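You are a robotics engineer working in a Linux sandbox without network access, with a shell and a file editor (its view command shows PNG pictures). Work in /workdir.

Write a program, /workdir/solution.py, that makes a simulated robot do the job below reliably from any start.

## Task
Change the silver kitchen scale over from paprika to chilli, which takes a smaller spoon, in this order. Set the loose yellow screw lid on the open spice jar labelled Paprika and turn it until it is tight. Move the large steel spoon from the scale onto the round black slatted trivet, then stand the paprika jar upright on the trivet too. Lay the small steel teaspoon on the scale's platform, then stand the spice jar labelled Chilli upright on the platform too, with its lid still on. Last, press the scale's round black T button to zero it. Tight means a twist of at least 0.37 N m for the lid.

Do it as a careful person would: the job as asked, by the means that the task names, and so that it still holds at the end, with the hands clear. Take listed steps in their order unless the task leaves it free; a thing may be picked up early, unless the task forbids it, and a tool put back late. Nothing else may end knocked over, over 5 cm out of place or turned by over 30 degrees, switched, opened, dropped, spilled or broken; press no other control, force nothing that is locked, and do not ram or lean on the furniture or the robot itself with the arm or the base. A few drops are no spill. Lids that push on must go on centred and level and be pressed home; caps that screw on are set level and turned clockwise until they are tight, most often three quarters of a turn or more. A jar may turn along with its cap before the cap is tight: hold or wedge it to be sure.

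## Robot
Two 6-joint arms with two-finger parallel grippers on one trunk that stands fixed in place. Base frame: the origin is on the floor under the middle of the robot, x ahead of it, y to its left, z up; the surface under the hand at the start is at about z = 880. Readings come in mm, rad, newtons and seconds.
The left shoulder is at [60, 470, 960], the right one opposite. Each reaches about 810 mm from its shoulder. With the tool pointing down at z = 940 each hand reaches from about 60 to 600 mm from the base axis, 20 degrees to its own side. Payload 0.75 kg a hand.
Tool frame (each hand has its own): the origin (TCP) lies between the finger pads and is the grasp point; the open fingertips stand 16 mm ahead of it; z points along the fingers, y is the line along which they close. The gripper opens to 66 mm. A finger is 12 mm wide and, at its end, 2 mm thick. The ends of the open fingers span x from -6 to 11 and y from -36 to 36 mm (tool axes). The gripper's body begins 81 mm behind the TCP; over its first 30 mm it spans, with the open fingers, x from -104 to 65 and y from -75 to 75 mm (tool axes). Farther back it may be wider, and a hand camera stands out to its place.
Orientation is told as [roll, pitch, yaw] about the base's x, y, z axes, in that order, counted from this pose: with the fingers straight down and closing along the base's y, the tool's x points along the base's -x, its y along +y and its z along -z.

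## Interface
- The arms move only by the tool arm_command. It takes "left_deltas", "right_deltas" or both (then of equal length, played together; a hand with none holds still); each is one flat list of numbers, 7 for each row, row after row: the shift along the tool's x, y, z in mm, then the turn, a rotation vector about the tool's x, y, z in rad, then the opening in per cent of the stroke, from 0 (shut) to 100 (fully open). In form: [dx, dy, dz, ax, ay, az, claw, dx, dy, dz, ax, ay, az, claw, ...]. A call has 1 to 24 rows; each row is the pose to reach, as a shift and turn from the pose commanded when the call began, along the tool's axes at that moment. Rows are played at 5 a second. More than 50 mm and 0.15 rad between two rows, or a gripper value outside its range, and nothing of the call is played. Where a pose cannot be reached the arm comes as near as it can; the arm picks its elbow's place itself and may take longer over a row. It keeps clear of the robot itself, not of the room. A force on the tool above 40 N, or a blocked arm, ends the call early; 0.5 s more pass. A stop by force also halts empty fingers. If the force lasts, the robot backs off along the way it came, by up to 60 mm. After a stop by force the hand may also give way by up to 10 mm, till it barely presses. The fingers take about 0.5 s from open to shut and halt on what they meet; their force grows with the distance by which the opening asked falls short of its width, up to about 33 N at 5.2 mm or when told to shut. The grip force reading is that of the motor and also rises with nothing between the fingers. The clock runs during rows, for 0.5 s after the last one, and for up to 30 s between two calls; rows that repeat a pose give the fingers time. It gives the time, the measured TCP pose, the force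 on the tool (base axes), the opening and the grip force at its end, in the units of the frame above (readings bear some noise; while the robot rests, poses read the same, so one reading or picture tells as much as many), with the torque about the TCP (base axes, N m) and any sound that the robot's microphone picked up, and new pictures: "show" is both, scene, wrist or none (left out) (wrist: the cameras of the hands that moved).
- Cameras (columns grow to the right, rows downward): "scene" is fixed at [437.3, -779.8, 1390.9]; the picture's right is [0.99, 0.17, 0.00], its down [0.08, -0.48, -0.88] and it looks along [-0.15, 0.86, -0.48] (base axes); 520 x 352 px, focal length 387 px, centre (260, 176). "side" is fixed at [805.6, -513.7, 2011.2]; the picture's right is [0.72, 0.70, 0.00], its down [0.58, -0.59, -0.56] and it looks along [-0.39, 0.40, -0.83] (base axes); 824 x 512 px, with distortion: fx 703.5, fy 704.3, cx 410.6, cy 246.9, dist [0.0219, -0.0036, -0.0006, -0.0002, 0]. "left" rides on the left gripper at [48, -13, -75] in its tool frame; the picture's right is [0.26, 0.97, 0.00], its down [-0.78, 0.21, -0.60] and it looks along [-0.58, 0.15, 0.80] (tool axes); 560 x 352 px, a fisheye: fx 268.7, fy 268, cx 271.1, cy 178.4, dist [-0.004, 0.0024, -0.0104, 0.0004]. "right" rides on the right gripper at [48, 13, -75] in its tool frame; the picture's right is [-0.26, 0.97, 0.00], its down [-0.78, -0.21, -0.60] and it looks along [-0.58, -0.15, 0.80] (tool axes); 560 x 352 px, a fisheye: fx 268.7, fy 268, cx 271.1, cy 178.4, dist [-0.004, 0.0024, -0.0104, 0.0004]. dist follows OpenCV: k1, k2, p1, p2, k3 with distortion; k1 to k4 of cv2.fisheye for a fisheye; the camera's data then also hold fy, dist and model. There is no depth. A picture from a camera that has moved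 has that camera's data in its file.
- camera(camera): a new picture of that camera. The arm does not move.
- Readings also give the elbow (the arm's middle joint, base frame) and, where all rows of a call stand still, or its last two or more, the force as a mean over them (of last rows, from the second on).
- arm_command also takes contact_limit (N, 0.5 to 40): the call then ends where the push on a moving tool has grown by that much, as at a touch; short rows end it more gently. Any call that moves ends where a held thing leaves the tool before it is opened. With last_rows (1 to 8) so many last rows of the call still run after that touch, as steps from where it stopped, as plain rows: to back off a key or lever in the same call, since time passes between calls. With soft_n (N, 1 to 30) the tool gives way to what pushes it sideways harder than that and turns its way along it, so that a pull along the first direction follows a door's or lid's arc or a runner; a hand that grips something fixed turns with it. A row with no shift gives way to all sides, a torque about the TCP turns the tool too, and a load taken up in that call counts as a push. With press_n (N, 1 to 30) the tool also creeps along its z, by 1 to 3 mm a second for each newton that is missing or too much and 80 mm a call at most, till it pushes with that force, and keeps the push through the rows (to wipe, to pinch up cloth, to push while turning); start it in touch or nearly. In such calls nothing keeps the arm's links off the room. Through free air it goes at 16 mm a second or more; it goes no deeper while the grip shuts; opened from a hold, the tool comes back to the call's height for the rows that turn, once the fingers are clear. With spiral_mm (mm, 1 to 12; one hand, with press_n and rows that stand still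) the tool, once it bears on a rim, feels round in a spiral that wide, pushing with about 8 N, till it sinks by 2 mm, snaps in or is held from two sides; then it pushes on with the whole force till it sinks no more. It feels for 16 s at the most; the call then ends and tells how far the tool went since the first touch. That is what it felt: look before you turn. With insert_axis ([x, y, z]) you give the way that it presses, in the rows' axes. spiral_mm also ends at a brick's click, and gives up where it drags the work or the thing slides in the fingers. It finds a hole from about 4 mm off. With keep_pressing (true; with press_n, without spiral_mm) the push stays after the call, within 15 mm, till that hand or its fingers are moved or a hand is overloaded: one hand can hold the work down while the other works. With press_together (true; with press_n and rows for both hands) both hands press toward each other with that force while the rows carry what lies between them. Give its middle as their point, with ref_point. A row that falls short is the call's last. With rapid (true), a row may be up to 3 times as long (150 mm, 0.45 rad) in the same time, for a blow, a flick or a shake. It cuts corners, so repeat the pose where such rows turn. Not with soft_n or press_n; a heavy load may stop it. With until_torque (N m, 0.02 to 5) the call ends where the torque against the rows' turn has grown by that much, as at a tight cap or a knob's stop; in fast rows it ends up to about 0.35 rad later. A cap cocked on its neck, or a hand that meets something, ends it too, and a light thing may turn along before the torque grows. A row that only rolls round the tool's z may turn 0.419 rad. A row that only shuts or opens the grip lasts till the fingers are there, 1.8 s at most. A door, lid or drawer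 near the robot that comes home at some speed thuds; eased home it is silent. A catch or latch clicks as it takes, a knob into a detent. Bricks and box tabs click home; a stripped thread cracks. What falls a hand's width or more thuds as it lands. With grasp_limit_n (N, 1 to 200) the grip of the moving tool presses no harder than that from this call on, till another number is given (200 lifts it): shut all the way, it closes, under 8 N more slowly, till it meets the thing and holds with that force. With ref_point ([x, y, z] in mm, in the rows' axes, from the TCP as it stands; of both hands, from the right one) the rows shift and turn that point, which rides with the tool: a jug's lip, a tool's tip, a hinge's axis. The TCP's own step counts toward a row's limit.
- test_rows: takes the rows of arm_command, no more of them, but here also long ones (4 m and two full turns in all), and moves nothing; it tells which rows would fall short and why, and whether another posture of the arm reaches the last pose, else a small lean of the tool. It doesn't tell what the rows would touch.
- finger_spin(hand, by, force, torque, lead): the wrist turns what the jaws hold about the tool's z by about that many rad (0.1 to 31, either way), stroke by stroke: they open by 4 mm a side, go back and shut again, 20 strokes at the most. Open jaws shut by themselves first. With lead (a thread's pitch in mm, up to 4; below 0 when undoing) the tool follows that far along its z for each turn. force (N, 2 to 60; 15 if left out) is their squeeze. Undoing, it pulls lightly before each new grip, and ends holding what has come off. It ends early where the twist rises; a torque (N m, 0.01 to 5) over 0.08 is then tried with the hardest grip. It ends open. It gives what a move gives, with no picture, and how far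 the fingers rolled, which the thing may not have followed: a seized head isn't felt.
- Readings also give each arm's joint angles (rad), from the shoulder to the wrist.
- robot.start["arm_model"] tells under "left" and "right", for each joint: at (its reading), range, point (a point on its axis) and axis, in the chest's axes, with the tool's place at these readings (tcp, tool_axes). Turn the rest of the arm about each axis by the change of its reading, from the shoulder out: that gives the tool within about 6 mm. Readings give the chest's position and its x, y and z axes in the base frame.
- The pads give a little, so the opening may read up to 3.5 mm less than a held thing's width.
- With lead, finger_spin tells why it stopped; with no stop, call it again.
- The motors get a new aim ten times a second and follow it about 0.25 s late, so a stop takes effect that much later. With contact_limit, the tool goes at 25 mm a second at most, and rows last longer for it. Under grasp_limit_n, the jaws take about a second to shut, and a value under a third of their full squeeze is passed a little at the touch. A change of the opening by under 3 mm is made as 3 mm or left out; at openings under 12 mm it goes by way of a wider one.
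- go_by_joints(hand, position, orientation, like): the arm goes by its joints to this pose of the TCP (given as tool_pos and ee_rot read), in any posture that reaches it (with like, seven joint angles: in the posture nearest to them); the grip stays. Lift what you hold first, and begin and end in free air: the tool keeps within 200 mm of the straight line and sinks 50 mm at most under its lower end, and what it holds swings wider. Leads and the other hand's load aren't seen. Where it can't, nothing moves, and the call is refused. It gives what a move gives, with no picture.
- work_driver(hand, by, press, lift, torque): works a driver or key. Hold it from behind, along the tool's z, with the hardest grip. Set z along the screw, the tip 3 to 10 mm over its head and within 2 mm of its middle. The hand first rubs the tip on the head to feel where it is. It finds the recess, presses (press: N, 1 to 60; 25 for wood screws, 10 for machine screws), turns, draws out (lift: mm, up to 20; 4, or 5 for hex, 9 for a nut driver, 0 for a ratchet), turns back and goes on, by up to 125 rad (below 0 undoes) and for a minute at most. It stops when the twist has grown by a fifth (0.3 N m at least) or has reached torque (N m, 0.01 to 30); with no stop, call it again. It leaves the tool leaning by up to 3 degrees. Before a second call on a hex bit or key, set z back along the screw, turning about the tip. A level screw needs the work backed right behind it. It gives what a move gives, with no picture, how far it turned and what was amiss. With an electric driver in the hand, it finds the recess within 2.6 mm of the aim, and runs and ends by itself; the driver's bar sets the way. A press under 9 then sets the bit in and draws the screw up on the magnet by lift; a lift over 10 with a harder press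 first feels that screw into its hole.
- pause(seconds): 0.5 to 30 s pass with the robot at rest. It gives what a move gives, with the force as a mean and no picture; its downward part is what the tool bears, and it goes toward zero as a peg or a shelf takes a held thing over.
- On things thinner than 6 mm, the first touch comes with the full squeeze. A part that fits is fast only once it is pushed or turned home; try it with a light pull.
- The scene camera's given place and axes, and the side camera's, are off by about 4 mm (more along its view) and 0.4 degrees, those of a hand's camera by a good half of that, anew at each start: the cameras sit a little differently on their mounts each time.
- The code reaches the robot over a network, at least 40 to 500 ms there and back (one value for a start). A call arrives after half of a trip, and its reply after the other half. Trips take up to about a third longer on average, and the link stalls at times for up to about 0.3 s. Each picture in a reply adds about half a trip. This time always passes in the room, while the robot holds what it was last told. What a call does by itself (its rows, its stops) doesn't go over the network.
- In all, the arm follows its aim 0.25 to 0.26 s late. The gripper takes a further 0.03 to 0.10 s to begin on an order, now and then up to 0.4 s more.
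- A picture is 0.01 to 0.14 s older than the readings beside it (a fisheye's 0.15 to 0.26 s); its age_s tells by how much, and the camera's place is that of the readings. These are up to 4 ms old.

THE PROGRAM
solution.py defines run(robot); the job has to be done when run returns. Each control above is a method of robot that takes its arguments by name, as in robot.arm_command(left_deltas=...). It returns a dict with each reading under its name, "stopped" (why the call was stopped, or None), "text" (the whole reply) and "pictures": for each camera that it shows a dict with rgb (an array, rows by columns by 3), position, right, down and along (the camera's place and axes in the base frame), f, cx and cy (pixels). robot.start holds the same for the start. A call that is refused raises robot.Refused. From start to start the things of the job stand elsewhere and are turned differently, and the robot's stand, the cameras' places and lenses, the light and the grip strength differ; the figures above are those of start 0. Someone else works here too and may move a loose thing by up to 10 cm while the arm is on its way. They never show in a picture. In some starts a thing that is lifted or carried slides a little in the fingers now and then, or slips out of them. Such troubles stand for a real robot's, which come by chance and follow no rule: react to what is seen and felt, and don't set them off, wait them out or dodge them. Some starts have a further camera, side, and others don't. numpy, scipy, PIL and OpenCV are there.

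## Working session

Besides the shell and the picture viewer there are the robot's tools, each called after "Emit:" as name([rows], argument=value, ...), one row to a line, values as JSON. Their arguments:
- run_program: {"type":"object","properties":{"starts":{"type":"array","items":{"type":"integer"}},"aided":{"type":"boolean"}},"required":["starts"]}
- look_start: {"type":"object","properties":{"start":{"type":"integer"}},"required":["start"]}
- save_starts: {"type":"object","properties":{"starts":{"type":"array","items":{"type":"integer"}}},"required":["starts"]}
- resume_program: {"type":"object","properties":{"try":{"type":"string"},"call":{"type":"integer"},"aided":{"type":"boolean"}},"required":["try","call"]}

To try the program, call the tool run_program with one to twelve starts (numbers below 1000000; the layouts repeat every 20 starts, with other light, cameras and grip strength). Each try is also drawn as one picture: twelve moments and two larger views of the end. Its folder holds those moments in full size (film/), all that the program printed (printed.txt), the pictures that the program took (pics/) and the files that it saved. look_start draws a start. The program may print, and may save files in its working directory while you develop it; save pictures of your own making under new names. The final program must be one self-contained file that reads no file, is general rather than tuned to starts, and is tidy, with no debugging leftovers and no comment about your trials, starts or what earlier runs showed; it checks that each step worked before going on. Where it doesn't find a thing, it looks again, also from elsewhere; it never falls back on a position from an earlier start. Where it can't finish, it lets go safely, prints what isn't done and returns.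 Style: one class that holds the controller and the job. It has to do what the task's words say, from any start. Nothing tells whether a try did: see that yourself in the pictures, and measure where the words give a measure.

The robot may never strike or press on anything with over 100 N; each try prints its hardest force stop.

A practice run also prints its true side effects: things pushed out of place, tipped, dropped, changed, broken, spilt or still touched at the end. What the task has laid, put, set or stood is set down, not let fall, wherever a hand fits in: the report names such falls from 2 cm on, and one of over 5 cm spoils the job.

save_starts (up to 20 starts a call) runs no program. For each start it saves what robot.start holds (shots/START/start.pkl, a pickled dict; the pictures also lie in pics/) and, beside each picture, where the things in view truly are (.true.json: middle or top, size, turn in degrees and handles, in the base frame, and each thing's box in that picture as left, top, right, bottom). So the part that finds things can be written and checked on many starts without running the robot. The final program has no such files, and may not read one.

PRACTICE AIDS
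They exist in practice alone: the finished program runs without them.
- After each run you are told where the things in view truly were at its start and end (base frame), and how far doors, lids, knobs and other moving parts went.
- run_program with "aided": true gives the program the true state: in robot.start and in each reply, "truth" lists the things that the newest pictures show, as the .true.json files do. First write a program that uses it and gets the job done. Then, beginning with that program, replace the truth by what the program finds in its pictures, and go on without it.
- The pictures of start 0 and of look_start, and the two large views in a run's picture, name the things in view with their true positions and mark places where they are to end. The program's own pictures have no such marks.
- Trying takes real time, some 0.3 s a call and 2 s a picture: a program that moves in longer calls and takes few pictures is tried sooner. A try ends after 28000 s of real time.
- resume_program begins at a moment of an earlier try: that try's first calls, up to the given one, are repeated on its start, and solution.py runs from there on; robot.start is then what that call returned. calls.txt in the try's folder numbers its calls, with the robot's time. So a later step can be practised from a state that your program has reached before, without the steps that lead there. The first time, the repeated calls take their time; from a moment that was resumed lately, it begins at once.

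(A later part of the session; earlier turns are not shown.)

Emit:
run_program(starts=[405,407,408,409,410,411])

```text
start 405: the program ran to its end; ended at 693 s after 355 calls; force stops 0; side effects: spice chilli tipped; picture: runs/023_start405/film.png
truly, at the start (base frame, mm): spice jar middle [362.0, 177.0, 948.0], turned -35.0 degrees; spoon middle [487.0, 194.0, 907.0], turned 93.0 degrees; trivet middle [283.0, -200.0, 889.0], turned -20.0 degrees; teaspoon middle [253.0, 174.0, 887.0], turned -111.0 degrees; kitchen scale pan top [438.0, 200.0, 898.0], turned -90.0 degrees; spice jar middle [295.0, -13.0, 930.0], turned 112.0 degrees; kitchen scale tare button middle [334.0, 145.0, 899.0], slid to -0.0 (shut 0.0, open 2.0); kitchen scale middle [420.0, 200.0, 889.0], turned -90.0 degrees; lid middle [295.0, -13.0, 974.0], turned 112.0 degrees; lid middle [280.0, 70.0, 889.0], turned -90.0 degrees; beef short rib middle [456.0, -717.0, 907.0], turned 10.0 degrees; steel stone dish middle [555.0, 440.0, 895.0], turned -90.0 degrees; lime middle [650.0, -394.0, 924.0], turned -87.0 degrees; lime middle [664.0, -471.0, 925.0], turned -90.0 degrees; beef short rib middle [470.0, -800.0, 907.0], turned 12.0 degrees
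truly, at the end (base frame, mm): spice jar middle [263.0, -182.0, 948.0], turned 42.0 degrees; spoon middle [303.0, -202.0, 907.0], turned 72.0 degrees; trivet middle [283.0, -200.0, 889.0], turned -20.0 degrees; teaspoon middle [457.0, 213.0, 905.0], turned -43.0 degrees; kitchen scale pan top [438.0, 200.0, 898.0], turned -90.0 degrees; spice jar middle [467.0, 158.0, 919.0], turned -140.0 degrees; kitchen scale tare button middle [334.0, 145.0, 899.0], slid to -0.0 (shut 0.0, open 2.0); lid middle [263.0, -182.0, 993.0], turned 106.0 degrees; lid middle [439.0, 193.0, 919.0], turned -140.0 degrees; kitchen scale middle [420.0, 200.0, 889.0], turned -90.0 degrees; cherry stone middle [544.0, 425.0, 887.0], turned 4.0 degrees; cherry stone middle [544.0, 436.0, 887.0], turned -43.0 degrees; cherry stone middle [543.0, 448.0, 887.0], turned -90.0 degrees; cherry stone middle [554.0, 418.0, 887.0], turned -168.0 degrees; steel stone dish middle [555.0, 440.0, 895.0], turned -90.0 degrees; cherry stone middle [554.0, 431.0, 887.0], turned 145.0 degrees
truly, parts that move: kitchen scale tare button slides from 0 (shut) to 2 (open) mm: -0 at the start, -0 to -0 on the way, -0 at the end
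setback: the chilli jar is nowhere to be seen
setback: the chilli jar is nowhere to be seen
setback: the chilli jar is nowhere to be seen
setback: the chilli jar is nowhere to be seen
not done: stand the chilli jar on the scale; zero the scale

start 407: the program ran to its end; ended at 427 s after 253 calls; force stops 0; side effects: none; picture: runs/023_start407/film.png
truly, at the start (base frame, mm): spice jar middle [379.0, 209.0, 948.0], turned 153.0 degrees; spoon middle [408.0, 277.0, 907.0], turned -1.0 degrees; trivet middle [326.0, -109.0, 889.0], turned -5.0 degrees; teaspoon middle [230.0, 260.0, 887.0], turned -87.0 degrees; kitchen scale pan top [438.0, 250.0, 898.0], turned -90.0 degrees; spice jar middle [407.0, 67.0, 930.0], turned 10.0 degrees; kitchen scale tare button middle [334.0, 195.0, 899.0], slid to -0.0 (shut 0.0, open 2.0); kitchen scale middle [420.0, 250.0, 889.0], turned -90.0 degrees; lid middle [407.0, 67.0, 974.0], turned 10.0 degrees; lid middle [280.0, 120.0, 889.0], turned -90.0 degrees; beef short rib middle [456.0, -667.0, 907.0], turned 10.0 degrees; beef short rib middle [470.0, -750.0, 907.0], turned 12.0 degrees; white enamel dish middle [470.0, -750.0, 902.0], turned -78.0 degrees; cherry stone middle [544.0, 475.0, 887.0], turned 4.0 degrees; cherry stone middle [554.0, 468.0, 887.0], turned -168.0 degrees; cherry stone middle [544.0, 486.0, 887.0], turned -43.0 degrees
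truly, at the end (base frame, mm): spice jar middle [350.0, -100.0, 948.0], turned 105.0 degrees; spoon middle [304.0, -119.0, 907.0], turned -96.0 degrees; trivet middle [326.0, -109.0, 889.0], turned -5.0 degrees; teaspoon middle [452.0, 257.0, 905.0], turned -45.0 degrees; kitchen scale pan top [438.0, 250.0, 898.0], turned -90.0 degrees; spice jar middle [419.0, 229.0, 948.0], turned 25.0 degrees; kitchen scale tare button middle [334.0, 195.0, 899.0], slid to -0.0 (shut 0.0, open 2.0); lid middle [419.0, 229.0, 992.0], turned 25.0 degrees; kitchen scale middle [420.0, 250.0, 889.0], turned -90.0 degrees; lid middle [350.0, -100.0, 993.0], turned 4.0 degrees; cherry stone middle [544.0, 475.0, 887.0], turned 4.0 degrees; cherry stone middle [544.0, 486.0, 887.0], turned -43.0 degrees; cherry stone middle [554.0, 468.0, 887.0], turned -168.0 degrees; cherry stone middle [543.0, 498.0, 887.0], turned -90.0 degrees; cherry stone middle [554.0, 481.0, 887.0], turned 145.0 degrees; steel stone dish middle [555.0, 490.0, 895.0], turned -90.0 degrees
truly, parts that move: kitchen scale tare button slides from 0 (shut) to 2 (open) mm: -0 at the start, -0 to 2 on the way, -0 at the end
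the job is done

start 408: the program ran to its end; ended at 456 s after 277 calls; force stops 0; side effects: none; picture: runs/023_start408/film.png
truly, at the start (base frame, mm): spice jar middle [365.0, 201.0, 948.0], turned 76.0 degrees; spoon middle [421.0, 290.0, 907.0], turned -161.0 degrees; trivet middle [291.0, -241.0, 889.0], turned 74.0 degrees; teaspoon middle [254.0, 346.0, 887.0], turned 70.0 degrees; kitchen scale pan top [438.0, 250.0, 898.0], turned -90.0 degrees; spice jar middle [302.0, -30.0, 930.0], turned 71.0 degrees; kitchen scale tare button middle [334.0, 195.0, 899.0], slid to -0.0 (shut 0.0, open 2.0); kitchen scale middle [420.0, 250.0, 889.0], turned -90.0 degrees; lid middle [280.0, 120.0, 889.0], turned -90.0 degrees; lid middle [302.0, -30.0, 974.0], turned 71.0 degrees; beef short rib middle [456.0, -667.0, 907.0], turned 10.0 degrees; steel stone dish middle [555.0, 490.0, 895.0], turned -90.0 degrees; beef short rib middle [470.0, -750.0, 907.0], turned 12.0 degrees; white enamel dish middle [470.0, -750.0, 902.0], turned -78.0 degrees; lime middle [664.0, -421.0, 925.0], turned -90.0 degrees; parsley bunch middle [700.0, -641.0, 1077.0], turned -90.0 degrees
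truly, at the end (base frame, mm): spice jar middle [270.0, -274.0, 948.0], turned 29.0 degrees; spoon middle [303.0, -221.0, 907.0], turned -17.0 degrees; trivet middle [291.0, -241.0, 889.0], turned 74.0 degrees; teaspoon middle [446.0, 266.0, 905.0], turned 135.0 degrees; kitchen scale pan top [438.0, 250.0, 898.0], turned -90.0 degrees; spice jar middle [425.0, 234.0, 948.0], turned 102.0 degrees; kitchen scale tare button middle [334.0, 195.0, 899.0], slid to -0.0 (shut 0.0, open 2.0); lid middle [270.0, -274.0, 993.0], turned 23.0 degrees; lid middle [425.0, 234.0, 992.0], turned 102.0 degrees; kitchen scale middle [420.0, 250.0, 889.0], turned -90.0 degrees; steel stone dish middle [555.0, 490.0, 895.0], turned -90.0 degrees; beef short rib middle [456.0, -667.0, 907.0], turned 10.0 degrees; lime middle [650.0, -344.0, 924.0], turned -87.0 degrees; lime middle [664.0, -421.0, 925.0], turned -90.0 degrees; lime middle [684.0, -292.0, 925.0], turned -92.0 degrees
truly, parts that move: kitchen scale tare button slides from 0 (shut) to 2 (open) mm: -0 at the start, -0 to 2 on the way, -0 at the end
the job is done

start 409: the program ran to its end; ended at 517 s after 261 calls; force stops 0; side effects: none; picture: runs/023_start409/film.png
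truly, at the start (base frame, mm): spice jar middle [402.0, 164.0, 948.0], turned -13.0 degrees; spoon middle [430.0, 250.0, 907.0], turned 0.0 degrees; trivet middle [269.0, -179.0, 889.0], turned 92.0 degrees; teaspoon middle [260.0, 240.0, 887.0], turned -70.0 degrees; kitchen scale pan top [438.0, 200.0, 898.0], turned -90.0 degrees; spice jar middle [225.0, -19.0, 930.0], turned -154.0 degrees; kitchen scale tare button middle [334.0, 145.0, 899.0], slid to -0.0 (shut 0.0, open 2.0); lid middle [225.0, -19.0, 974.0], turned -154.0 degrees; kitchen scale middle [420.0, 200.0, 889.0], turned -90.0 degrees; lid middle [280.0, 70.0, 889.0], turned -90.0 degrees; steel stone dish middle [555.0, 440.0, 895.0], turned -90.0 degrees; pitted cherry middle [664.0, 7.0, 916.0], turned 8.0 degrees; pitted cherry middle [670.0, -16.0, 916.0], turned 37.0 degrees; pitted cherry middle [665.0, 34.0, 916.0], turned 70.0 degrees
truly, at the end (base frame, mm): spice jar middle [259.0, -153.0, 948.0], turned -67.0 degrees; spoon middle [274.0, -198.0, 907.0], turned 1.0 degrees; trivet middle [269.0, -179.0, 889.0], turned 92.0 degrees; teaspoon middle [453.0, 208.0, 905.0], turned -46.0 degrees; kitchen scale pan top [438.0, 200.0, 898.0], turned -90.0 degrees; spice jar middle [425.0, 179.0, 948.0], turned -123.0 degrees; kitchen scale tare button middle [334.0, 145.0, 899.0], slid to -0.0 (shut 0.0, open 2.0); lid middle [259.0, -153.0, 993.0], turned -102.0 degrees; lid middle [425.0, 179.0, 992.0], turned -123.0 degrees; kitchen scale middle [420.0, 200.0, 889.0], turned -90.0 degrees; cherry stone middle [544.0, 436.0, 887.0], turned -43.0 degrees; cherry stone middle [543.0, 448.0, 887.0], turned -90.0 degrees; cherry stone middle [554.0, 418.0, 887.0], turned -168.0 degrees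; steel stone dish middle [555.0, 440.0, 895.0], turned -90.0 degrees; cherry stone middle [554.0, 431.0, 887.0], turned 145.0 degrees; cherry stone middle [555.0, 444.0, 887.0], turned 98.0 degrees
truly, parts that move: kitchen scale tare button slides from 0 (shut) to 2 (open) mm: -0 at the start, -0 to 2 on the way, -0 at the end
the job is done

start 410: the program ran to its end; ended at 503 s after 262 calls; force stops 0; side effects: none; picture: runs/023_start410/film.png
truly, at the start (base frame, mm): spice jar middle [473.0, 197.0, 948.0], turned 86.0 degrees; spoon middle [471.0, 266.0, 907.0], turned 175.0 degrees; trivet middle [386.0, -241.0, 889.0], turned -71.0 degrees; teaspoon middle [291.0, 238.0, 887.0], turned -76.0 degrees; kitchen scale pan top [488.0, 200.0, 898.0], turned -90.0 degrees; spice jar middle [350.0, -59.0, 930.0], turned 111.0 degrees; kitchen scale tare button middle [384.0, 145.0, 899.0], slid to -0.0 (shut 0.0, open 2.0); lid middle [350.0, -59.0, 974.0], turned 111.0 degrees; lid middle [330.0, 70.0, 889.0], turned -90.0 degrees; kitchen scale middle [470.0, 200.0, 889.0], turned -90.0 degrees; cherry stone middle [594.0, 424.0, 887.0], turned 4.0 degrees; cherry stone middle [604.0, 418.0, 887.0], turned -168.0 degrees; cherry stone middle [594.0, 436.0, 887.0], turned -43.0 degrees; cherry stone middle [604.0, 431.0, 887.0], turned 145.0 degrees; cherry stone middle [593.0, 448.0, 887.0], turned -90.0 degrees; steel stone dish middle [605.0, 440.0, 895.0], turned -90.0 degrees
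truly, at the end (base frame, mm): spice jar middle [403.0, -256.0, 948.0], turned 25.0 degrees; spoon middle [378.0, -221.0, 907.0], turned -159.0 degrees; trivet middle [386.0, -241.0, 889.0], turned -71.0 degrees; teaspoon middle [480.0, 186.0, 905.0], turned -45.0 degrees; kitchen scale pan top [488.0, 200.0, 898.0], turned -90.0 degrees; spice jar middle [506.0, 219.0, 948.0], turned 141.0 degrees; kitchen scale tare button middle [384.0, 145.0, 899.0], slid to -0.0 (shut 0.0, open 2.0); lid middle [403.0, -256.0, 993.0], turned 36.0 degrees; lid middle [506.0, 219.0, 992.0], turned 141.0 degrees; kitchen scale middle [470.0, 200.0, 889.0], turned -90.0 degrees; cherry stone middle [594.0, 424.0, 887.0], turned 4.0 degrees; cherry stone middle [594.0, 436.0, 887.0], turned -43.0 degrees; cherry stone middle [593.0, 448.0, 887.0], turned -90.0 degrees; cherry stone middle [604.0, 418.0, 887.0], turned -168.0 degrees; steel stone dish middle [605.0, 440.0, 895.0], turned -90.0 degrees; cherry stone middle [604.0, 431.0, 887.0], turned 145.0 degrees
truly, parts that move: kitchen scale tare button slides from 0 (shut) to 2 (open) mm: -0 at the start, -0 to 2 on the way, -0 at the end
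the job is done

start 411: the program ran to its end; ended at 476 s after 267 calls; force stops 0; side effects: none; picture: runs/023_start411/film.png
truly, at the start (base frame, mm): spice jar middle [414.0, 113.0, 948.0], turned 44.0 degrees; spoon middle [520.0, 151.0, 907.0], turned 114.0 degrees; trivet middle [375.0, -212.0, 889.0], turned -109.0 degrees; teaspoon middle [303.0, 199.0, 887.0], turned -114.0 degrees; kitchen scale pan top [488.0, 150.0, 898.0], turned -90.0 degrees; spice jar middle [436.0, -46.0, 930.0], turned 86.0 degrees; kitchen scale tare button middle [384.0, 95.0, 899.0], slid to -0.0 (shut 0.0, open 2.0); lid middle [436.0, -46.0, 974.0], turned 86.0 degrees; lid middle [330.0, 20.0, 889.0], turned -90.0 degrees; kitchen scale middle [470.0, 150.0, 889.0], turned -90.0 degrees; steel stone dish middle [605.0, 390.0, 895.0], turned -90.0 degrees
truly, at the end (base frame, mm): spice jar middle [393.0, -189.0, 948.0], turned 13.0 degrees; spoon middle [376.0, -233.0, 907.0], turned -16.0 degrees; trivet middle [375.0, -212.0, 889.0], turned -109.0 degrees; teaspoon middle [480.0, 136.0, 905.0], turned -46.0 degrees; kitchen scale pan top [488.0, 150.0, 898.0], turned -90.0 degrees; spice jar middle [506.0, 169.0, 948.0], turned 111.0 degrees; kitchen scale tare button middle [384.0, 95.0, 899.0], slid to -0.0 (shut 0.0, open 2.0); lid middle [393.0, -189.0, 993.0], turned -17.0 degrees; lid middle [506.0, 169.0, 992.0], turned 111.0 degrees; kitchen scale middle [470.0, 150.0, 889.0], turned -90.0 degrees; cherry stone middle [594.0, 386.0, 887.0], turned -43.0 degrees; cherry stone middle [593.0, 398.0, 887.0], turned -90.0 degrees; steel stone dish middle [605.0, 390.0, 895.0], turned -90.0 degrees; cherry stone middle [604.0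, 368.0, 887.0], turned -168.0 degrees; cherry stone middle [604.0, 381.0, 887.0], turned 145.0 degrees; cherry stone middle [617.0, 386.0, 887.0], turned -74.0 degrees
truly, parts that move: kitchen scale tare button slides from 0 (shut) to 2 (open) mm: -0 at the start, -0 to 2 on the way, -0 at the end
the job is done
```

View /workdir/runs/023_start405/film.png

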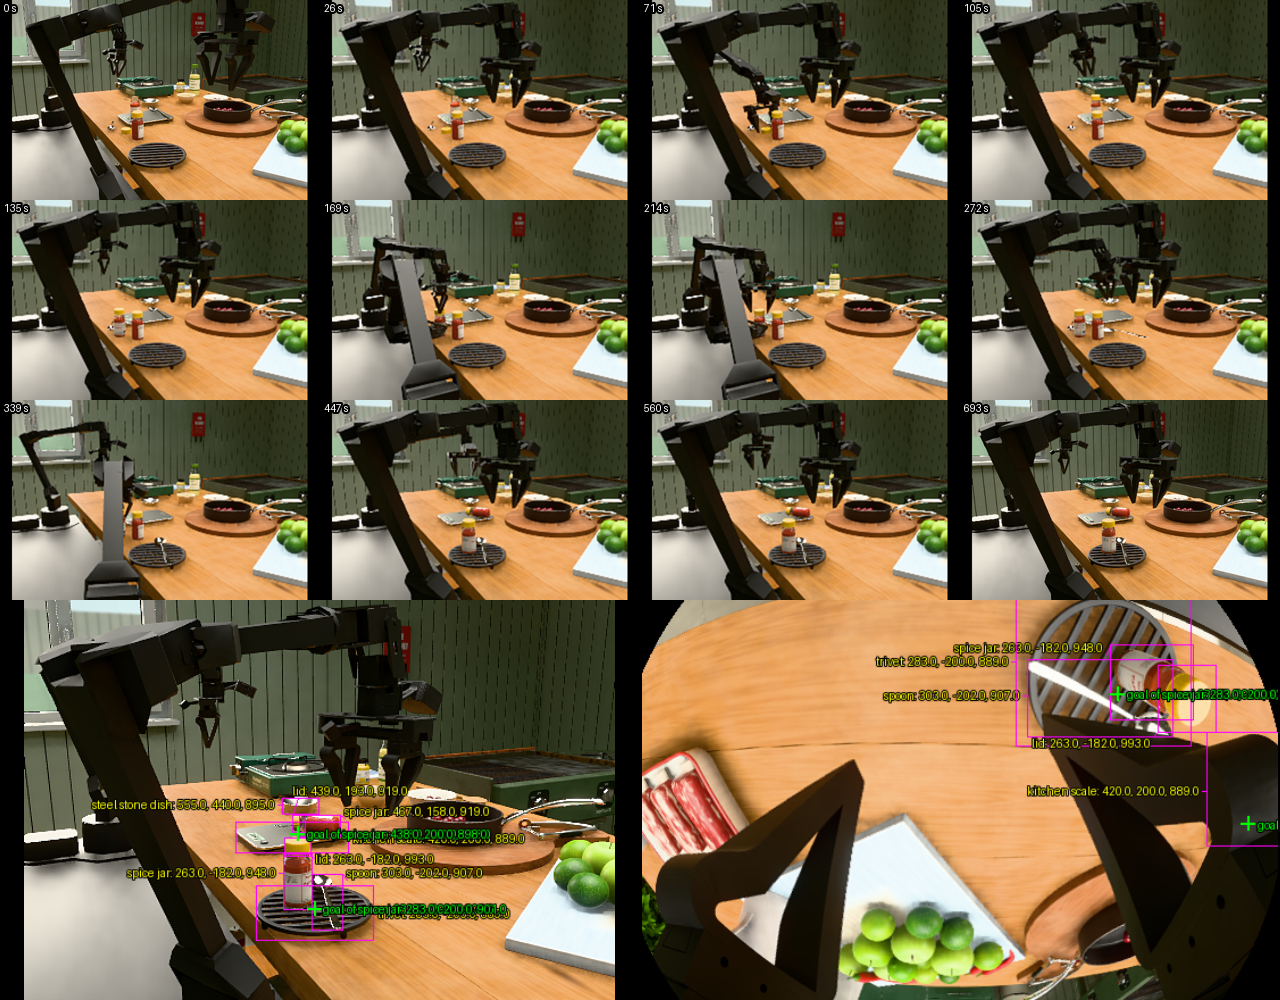

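```bash
cd /workdir; cat runs/023_start405/calls.txt | cut -c1-200 | sed -n 200,300p; ls runs/023_start405/pics | tail -80 | tr '\n' ' '; ls src; wc -l src/*
```

```text
200 361.9 s camera
201 365.3 s arm_command
202 370.1 s arm_command
203 370.2 s camera
204 373.8 s arm_command
205 375.9 s arm_command
206 376.0 s camera
207 377.6 s arm_command
208 378.9 s arm_command
209 380.0 s arm_command
210 381.1 s arm_command
211 382.1 s arm_command
212 383.2 s arm_command
213 384.3 s arm_command
214 385.4 s arm_command
215 386.4 s arm_command
216 387.9 s arm_command
217 392.0 s arm_command
218 393.1 s arm_command
219 393.2 s camera
220 394.8 s arm_command
221 395.8 s arm_command
222 396.9 s arm_command
223 398.4 s arm_command
224 401.3 s arm_command
225 402.7 s arm_command
226 402.9 s camera
227 407.8 s arm_command
228 408.0 s camera
229 409.9 s arm_command
230 410.1 s camera
231 411.6 s arm_command
232 412.7 s arm_command
233 414.4 s arm_command
234 415.4 s arm_command
235 416.5 s arm_command
236 417.6 s arm_command
237 419.0 s arm_command
238 423.8 s arm_command
239 424.9 s arm_command
240 426.0 s arm_command
241 426.1 s camera
242 428.1 s arm_command
243 429.2 s arm_command
244 430.6 s arm_command
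245 432.9 s arm_command
246 433.1 s camera
247 435.8 s arm_command
248 435.9 s camera
249 440.4 s arm_command
250 440.5 s camera
251 447.0 s arm_command
252 448.4 s arm_command
253 448.6 s camera
254 453.7 s arm_command
255 455.8 s arm_command
256 456.0 s camera
257 459.2 s arm_command
258 459.4 s camera
259 465.9 s arm_command
260 467.4 s arm_command
261 467.6 s camera
262 472.6 s arm_command
263 472.8 s camera
264 476.6 s arm_command
265 478.7 s arm_command
266 478.9 s camera
267 482.2 s arm_command
268 482.4 s camera
269 488.7 s arm_command
270 490.1 s arm_command
271 490.3 s camera
272 495.3 s arm_command
273 495.5 s camera
274 499.3 s arm_command
275 499.4 s camera
276 504.0 s arm_command
277 504.2 s camera
278 510.9 s arm_command
279 512.3 s arm_command
280 512.5 s camera
281 517.8 s arm_command
282 519.9 s arm_command
283 520.0 s camera
284 523.3 s arm_command
285 523.5 s camera
286 529.9 s arm_command
287 531.4 s arm_command
288 531.5 s camera
289 536.7 s arm_command
290 536.9 s camera
291 540.7 s arm_command
292 542.8 s arm_command
293 543.0 s camera
294 546.4 s arm_command
295 546.5 s camera
296 552.9 s arm_command
297 554.4 s arm_command
298 554.6 s camera
299 559.7 s arm_command
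300 559.9 s camera
296_right.json 296_right.png 299_right.json 299_right.png 302_right.json 302_right.png 305_left.json 305_left.png 307_left.json 307_left.png 310_left.json 310_left.png 312_left.json 312_left.png 315_left.json 315_left.png 317_left.json 317_left.png 320_left.json 320_left.png 323_right.json 323_right.png 325_right.json 325_right.png 329_right.json 329_right.png 331_right.json 331_right.png 334_left.json 334_left.png 336_left.json 336_left.png 339_left.json 339_left.png 342_left.json 342_left.png 344_left.json 344_left.png 346_left.json 346_left.png 349_left.json 349_left.png 352_right.json 352_right.png 354_right.json 354_right.png 358_right.json 358_right.png 360_right.json 360_right.png 363_left.json 363_left.png 365_left.json 365_left.png 368_left.json 368_left.png 370_left.json 370_left.png 373_left.json 373_left.png 375_left.json 375_left.png 378_left.json 378_left.png 381_right.json 381_right.png 383_right.json 383_right.png 386_right.json 386_right.png 389_right.json 389_right.png 392_left.json 392_left.png 394_left.json 394_left.png 397_left.json 397_left.png 399_left.json 399_left.png a_geom.py
a_see.py
a_things.py
b_ctrl.py
c_world.py
d_job.py
z_dev.py
  406 src/a_geom.py
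  426 src/a_see.py
  148 src/a_things.py
  249 src/b_ctrl.py
  354 src/c_world.py
  241 src/d_job.py
   59 src/z_dev.py
 1883 total
```

```bash
cd /workdir; ls runs/023_start405/pics | grep png | awk -F_ '$1>=215 && $1<=270' | tr '\n' ' '; cat t48.py; cat src/d_job.py
```

```text
215_right.png 226_right.png 234_right.png 237_left.png 240_left.png 254_left.png 262_left.png 264_left.png 266_left.png from dv import *
import sys
ims=[]
for a in sys.argv[1:]:
    run,ids=a.split(':');D=load(run)
    for i in map(int,ids.split(',')):
        v=D['views'][i];im=v.rgb[:,:,::-1].copy()
        if v.load is not None:
            for p in project(v,v.tool[0]+v.load@v.tool[1].T): cv2.circle(im,tuple(p.astype(int)),1,(0,255,0),-1)
        cv2.putText(im,'%s %d'%(run[-3:],i),(5,20),0,.6,(255,255,255),2);ims.append(im)
tile(ims,2)

    # ------------------------------------------------------------- the job

    def set_lid(self):
        """Set the lid on the open jar where that stands, and start it on its thread."""
        lid, jar = self.lid, self.paprika
        for thing in (jar, lid):
            if thing.lost:
                self.find(thing)
        while True:
            self.make_room(lid)
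            seat = np.array([[*(jar.place + (SEATED_HEIGHT - LID_HEIGHT) * UP), 0.0]])
            arm, pick, put, pose = self.plan_leg(lid, seat, [jar])
            self.pick(arm, lid, pick)
            if pose[2] > TABLE:
                break
            self.put(arm, put, pose)
        sides = [raised(arm, shifted(put, in_axes(0, put[3], 8, side)), put[2] + 30) for side in (90, -90)]
        sides.sort(key=lambda side: apart(side, pick))
        self.carry(arm, sides[0])
        views = []
        for side in sides:
            self.go(arm, side, stride=20.0)
            self.check_hold(arm)
            views.append(self.look(arm))
        self.confirm(jar, views, 30.0)
        self.seat_lid(arm, jar.place + (SEATED_HEIGHT - LID_HEIGHT) * UP, put[3], put[4])
        self.open_hand(arm, 100.0)
        self.withdraw(arm)
        lid.place, lid.lost = None, True
        remake(jar, "jar", SEATED_HEIGHT)
        if not self.locate(jar, [self.look(arm)]) and not self.look_around(jar):
            remake(jar, "open jar", JAR_HEIGHT)
            jar.lost = True
            raise RuntimeError("the lid has not stayed on the jar")

    def seat_lid(self, arm, seat, yaw, lean):
        """Hook the held lid, a little tilted, over the jar's neck, level it and lower it onto the thread."""
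        def over(ahead, aside, height, tilt=0.0):
            stance = np.r_[in_axes(seat, yaw, ahead, aside, height), yaw, lean + tilt]
            return shifted(stance, -tool_axes(stance) @ in_hand)

        def gauge(view):
            place, axes = view.tool
            foot, share = gauge_lid(view, place + axes @ in_hand)
            note('in hand', axes.T @ (foot - place), 'from seat', turn(-yaw * UP) @ (foot - seat), '%.2f' % share)
            if share < 0.35:
                raise RuntimeError("the lid sits askew in the fingers")
            return axes.T @ (foot - place), foot

        in_hand = arm.load[:12].mean(0)
        self.settle(arm, over(0, 0, 28), 2.0)
        in_hand = gauge(self.look(arm))[0]
        for ahead, aside in ((0, 0), (0, 1.5), (0, -1.5), (-2, 0), (2, 0), (0, 3), (0, -3), (0, 0)):
            self.settle(arm, over(ahead - 2, aside, 18, 8 * DEG), 1.5)
            self.touch_down(arm, over(ahead - 2, aside, 6, 8 * DEG), depth=0.5)
            self.go(arm, over(ahead + 2, aside, 6, 8 * DEG), over(ahead + 2, aside, 5), free=False)
            self.touch_down(arm, over(ahead + 1, aside, 0))
            in_hand, foot = gauge(self.snap(arm))
            if abs(foot[2] - seat[2]) < 4.5 and apart(foot, seat) < 8:
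                return
            self.go(arm, shifted(self.stance(arm), 12 * UP), stride=10.0)
        raise RuntimeError("the lid does not go onto the neck")

    def steadying_stances(self, place):
        """How much room the right hand has to close on a jar from the side, and its stances, from just short of it."""
        options = []
        for yaw in self.counter.yaw + np.array([10, 0, 20, -10]) * DEG:
            stances = np.array([np.r_[place + 38 * UP + ahead * heading(yaw), yaw, 85 * DEG] for ahead in (-58, -28, 2)])
            clear = room(carried(stances, hand_points(66)), self.others(self.paprika), TABLE).min()
            if within_reach(self.arms["right"], stances).all():
                options.append((min(clear, 25), stances))
        return max(options, key=lambda option: option[0], default=(-1.0, None))

    def screwing_room(self, place):
        """How much room both hands have to tighten the lid with the jar at this place."""
        turner = self.arms["left"]
        stances = np.array([np.r_[place + (CLOSED_HEIGHT + 3) * UP, yaw, 0] for yaw in np.arange(12) * 30 * DEG])
        if not within_reach(turner, raised(turner, stances, TRAVEL)).any() or apart(place, turner.point[1]) > 535:
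            return -1.0
        above = room(carried(stances, hand_points(66)), self.others(self.paprika), TABLE).min()
        return min(above, self.steadying_stances(place)[0], self.elbow_room(self.paprika, np.array([[*place, 0]]))[0])

    def stop_steadying(self, arm):
        """Let go of the jar that is held from the side, and back away over the counter's edge."""
        self.park(self.arms["left"])
        self.open_hand(arm, 100.0)
        here = self.stance(arm)
        back = shifted(here, -min(max(-beside(here[:3], self.counter) + 14, 0), 60) * heading(here[3]))
        self.go(arm, back, raised(arm, back, TRAVEL + 40), stride=20.0)
        arm.steadying = False
        self.park(arm)

    def tighten_lid(self):
        """Stand the jar at the counter's edge, where the right hand can hold it from the side, and screw the lid tight."""
        jar, turner, holder = self.paprika, self.arms["left"], self.arms["right"]

        def spots():
            places = in_axes(self.counter.place, self.counter.yaw, 46, np.arange(-60.0, 200.0, 10))
            return np.array([[*max(places, key=lambda place: min(self.screwing_room(place), 22) - 0.03 * abs(place[1] - 80)), 0]])

        def at_edge():
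            return 32 < -beside(jar.place, self.counter) < 54 and jar.place[2] == TABLE and self.screwing_room(jar.place) > 5

        self.bring(jar, spots, at_edge)
        planned, stances = jar.place, self.steadying_stances(jar.place)[1]
        short = stances[0]
        self.travel(holder, raised(holder, np.r_[short[:4], 40 * DEG], TRAVEL))
        self.confirm(jar, [self.look(holder)])
        holder.steadying = True
        self.go(holder, raised(holder, short, TRAVEL), short)
        outward = bearing(jar.place - turner.point[1])
        self.travel(turner, raised(turner, np.r_[jar.place, outward + 0.5, 0], TRAVEL + 20))
        self.confirm(jar, [self.look(turner)])
        stances = shifted(stances, jar.place - planned)
        self.settle(holder, stances[0], 2.0)
        self.go(holder, stances[-1], stride=10.0)
        self.settle(holder, stances[-1], 1.5)
        self.set_claw(holder, 0.0)
        if self.gap(holder) < 33:
            raise RuntimeError("the paprika jar is not in the hand")
        self.confirm(jar, [self.look(turner)])
        self.screw_down(turner, outward + 130 * DEG)
        remake(jar, "jar", CLOSED_HEIGHT)
        self.stop_steadying(holder)

    def screw_down(self, arm, first):
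        """Turn the lid clockwise, in strokes from the yaw `first` and with a light push, till the wrist feels it tight."""
        def grip(yaw, push):
            sunk = (SEATED_HEIGHT - CLOSED_HEIGHT) * min(self.turned / (270 * DEG), 1) + push
            return gripping(self.lid, self.paprika.place + (SEATED_HEIGHT - LID_HEIGHT - sunk) * UP, 0.0, yaw, 0.0)

        for _ in range(4):
            yaw, twists = first, []
            self.go(arm, raised(arm, grip(yaw, 0), TRAVEL))
            self.settle(arm, grip(yaw, 0))
            self.set_claw(arm, 0.0)
            tight = False
            while self.lid.width[0] < self.gap(arm) and yaw > first - 260 * DEG and not tight:
                step = (5 if twists and twists[-1] > 0.2 else 15) * DEG
                yaw, self.turned = yaw - step, self.turned + step
                self.go(arm, grip(yaw, 2.5), free=False)
                twists.append(self.now[arm.hand + "_moment"][2])
                tight = twists[-1] > FIRM_TWIST or len(twists) > 6 and min(twists[-6:]) > LEAST_TWIST
            note('stroke', np.degrees(self.turned).round(), twists, self.stance(arm)[:3] - grip(yaw, 0)[:3], self.gap(arm))
            self.open_hand(arm, 100.0)
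            self.go(arm, raised(arm, self.stance(arm), TRAVEL + 20))
            if tight:
                return
        raise RuntimeError("the lid does not get tight")

    def roomy(self, thing, spots, middle, yaw):
        """Poses at those of some spots (along, across, turn) about a middle that leave a thing room, the nearest first."""
        poses = np.array([[*in_axes(middle, yaw, u, v), yaw + turned] for u, v, turned in spots])
        poses = poses[self.elbow_room(thing, poses) > min(13, self.elbow_room(thing, poses).max() - 1)]
        return poses[np.argsort(np.linalg.norm(poses[:, :2] - middle[:2], axis=1), kind="stable")][:8]

    def move_to_trivet(self, thing):
        """A spoon goes across the slats, a jar over a gap between two of them."""
        trivet = self.trivet
        self.find(trivet)

        def goals():
            if thing.kind == "spoon":
                spots = [(u, 5 * end, end * math.pi / 2) for u in (-20, 20) for end in (1, -1)]
            else:
                spots = [(u, v, 0) for u in range(-45, 46, 5) for v in np.array([-1.5, -0.5, 0.5, 1.5]) * SLAT_PITCH]
            return self.roomy(thing, spots, trivet.place, trivet.yaw)

        self.bring(thing, goals, lambda: rests_on(thing, trivet.place, trivet.yaw, 48))

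    def move_to_platform(self, thing):
        """A spoon goes beside a diagonal of the scale's platform, a jar as near to the middle as there is room."""
        scale = self.scale

        def middle():
            return in_axes(scale.place, scale.yaw, *PLATFORM)

        def goals():
            if thing.kind == "spoon":
                spots = [(*in_axes(0, yaw, 3, side)[:2], yaw) for yaw in np.arange(45, 360, 90) * DEG for side in (16, -16)]
            else:
                spots = [(u, v, 0) for u in range(-40, 41, 5) for v in range(-40, 41, 5)]
            return self.roomy(thing, spots, middle(), scale.yaw)

        self.bring(thing, goals, lambda: rests_on(thing, middle(), scale.yaw, 45))

    def press_button(self):
        """Press the T button with the shut fingers, and read the display."""
        arm, scale = self.arms["left"], self.scale
        if scale.lost:
            self.find(scale)
        button = in_axes(scale.place, scale.yaw, *BUTTON)
        stances = np.array([np.r_[button + 16 * UP + 3 * heading(yaw), yaw, 0] for yaw in np.arange(24) * 15 * DEG])
        clear = room(carried(stances, hand_points(0)), self.others(), SCALE_TOP)
        ease = np.minimum(clear, 30) - 2 * wrist_turn(arm, stances) ** 2
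        stance = stances[np.where(within_reach(arm, stances), ease, -np.inf).argmax()]
        self.travel(arm, shifted(stance, 50 * UP))
        place, share = fit_disc([self.look(arm)], lambda view: -view.light, button, 8.0, 5)
        note('button', place - button, share)
        if share < 0.5:
            scale.lost = True
            raise RuntimeError("the button is not where it was")
        stance = shifted(stance, place - button)
        self.set_claw(arm, 0.0)
        self.settle(arm, shifted(stance, 10 * UP))
        self.touch_down(arm, stance, 2.6)
        self.go(arm, shifted(stance, 40 * UP))
        self.set_claw(arm, 100.0)
        if not shows_zero(self.view_of(in_axes(scale.place, scale.yaw, BUTTON[0], 0)), scale):
            raise RuntimeError("the scale does not show zero")

    def attempt(self, *actions, tries=10):
        """Do some actions, from the first again after each setback; tells whether they got done."""
        self.setbacks = 0
        while self.setbacks < tries:
            try:
                for action in actions:
                    action()
                return True
            except (RuntimeError, ValueError, self.robot.Refused) as setback:
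                print("setback:", setback)
                note("SETBACK", setback)
                self.setbacks += 1
        return False

    def do_job(self):
        """Take the steps in their order, end with the hands clear, and say what is left undone."""
        steps = [("find the things", self.survey), ("set the lid on the paprika jar", self.set_lid),
                 ("tighten the lid", self.tighten_lid),
                 ("move the large spoon to the trivet", lambda: self.move_to_trivet(self.spoon)),
                 ("stand the paprika jar on the trivet", lambda: self.move_to_trivet(self.paprika)),
                 ("lay the teaspoon on the scale", lambda: self.move_to_platform(self.teaspoon)),
                 ("stand the chilli jar on the scale", lambda: self.move_to_platform(self.chilli)),
                 ("zero the scale", self.press_button)]
        while steps and self.attempt(self.recover, steps[0][1]):
            note('DONE', steps[0][0], self.now['clock'])
            steps.pop(0)
        if not self.attempt(self.recover, self.park_both, tries=4):
            self.attempt(self.lower_loads, self.park_both, tries=2)
        print("not done: " + "; ".join(name for name, _ in steps) if steps else "the job is done")
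```

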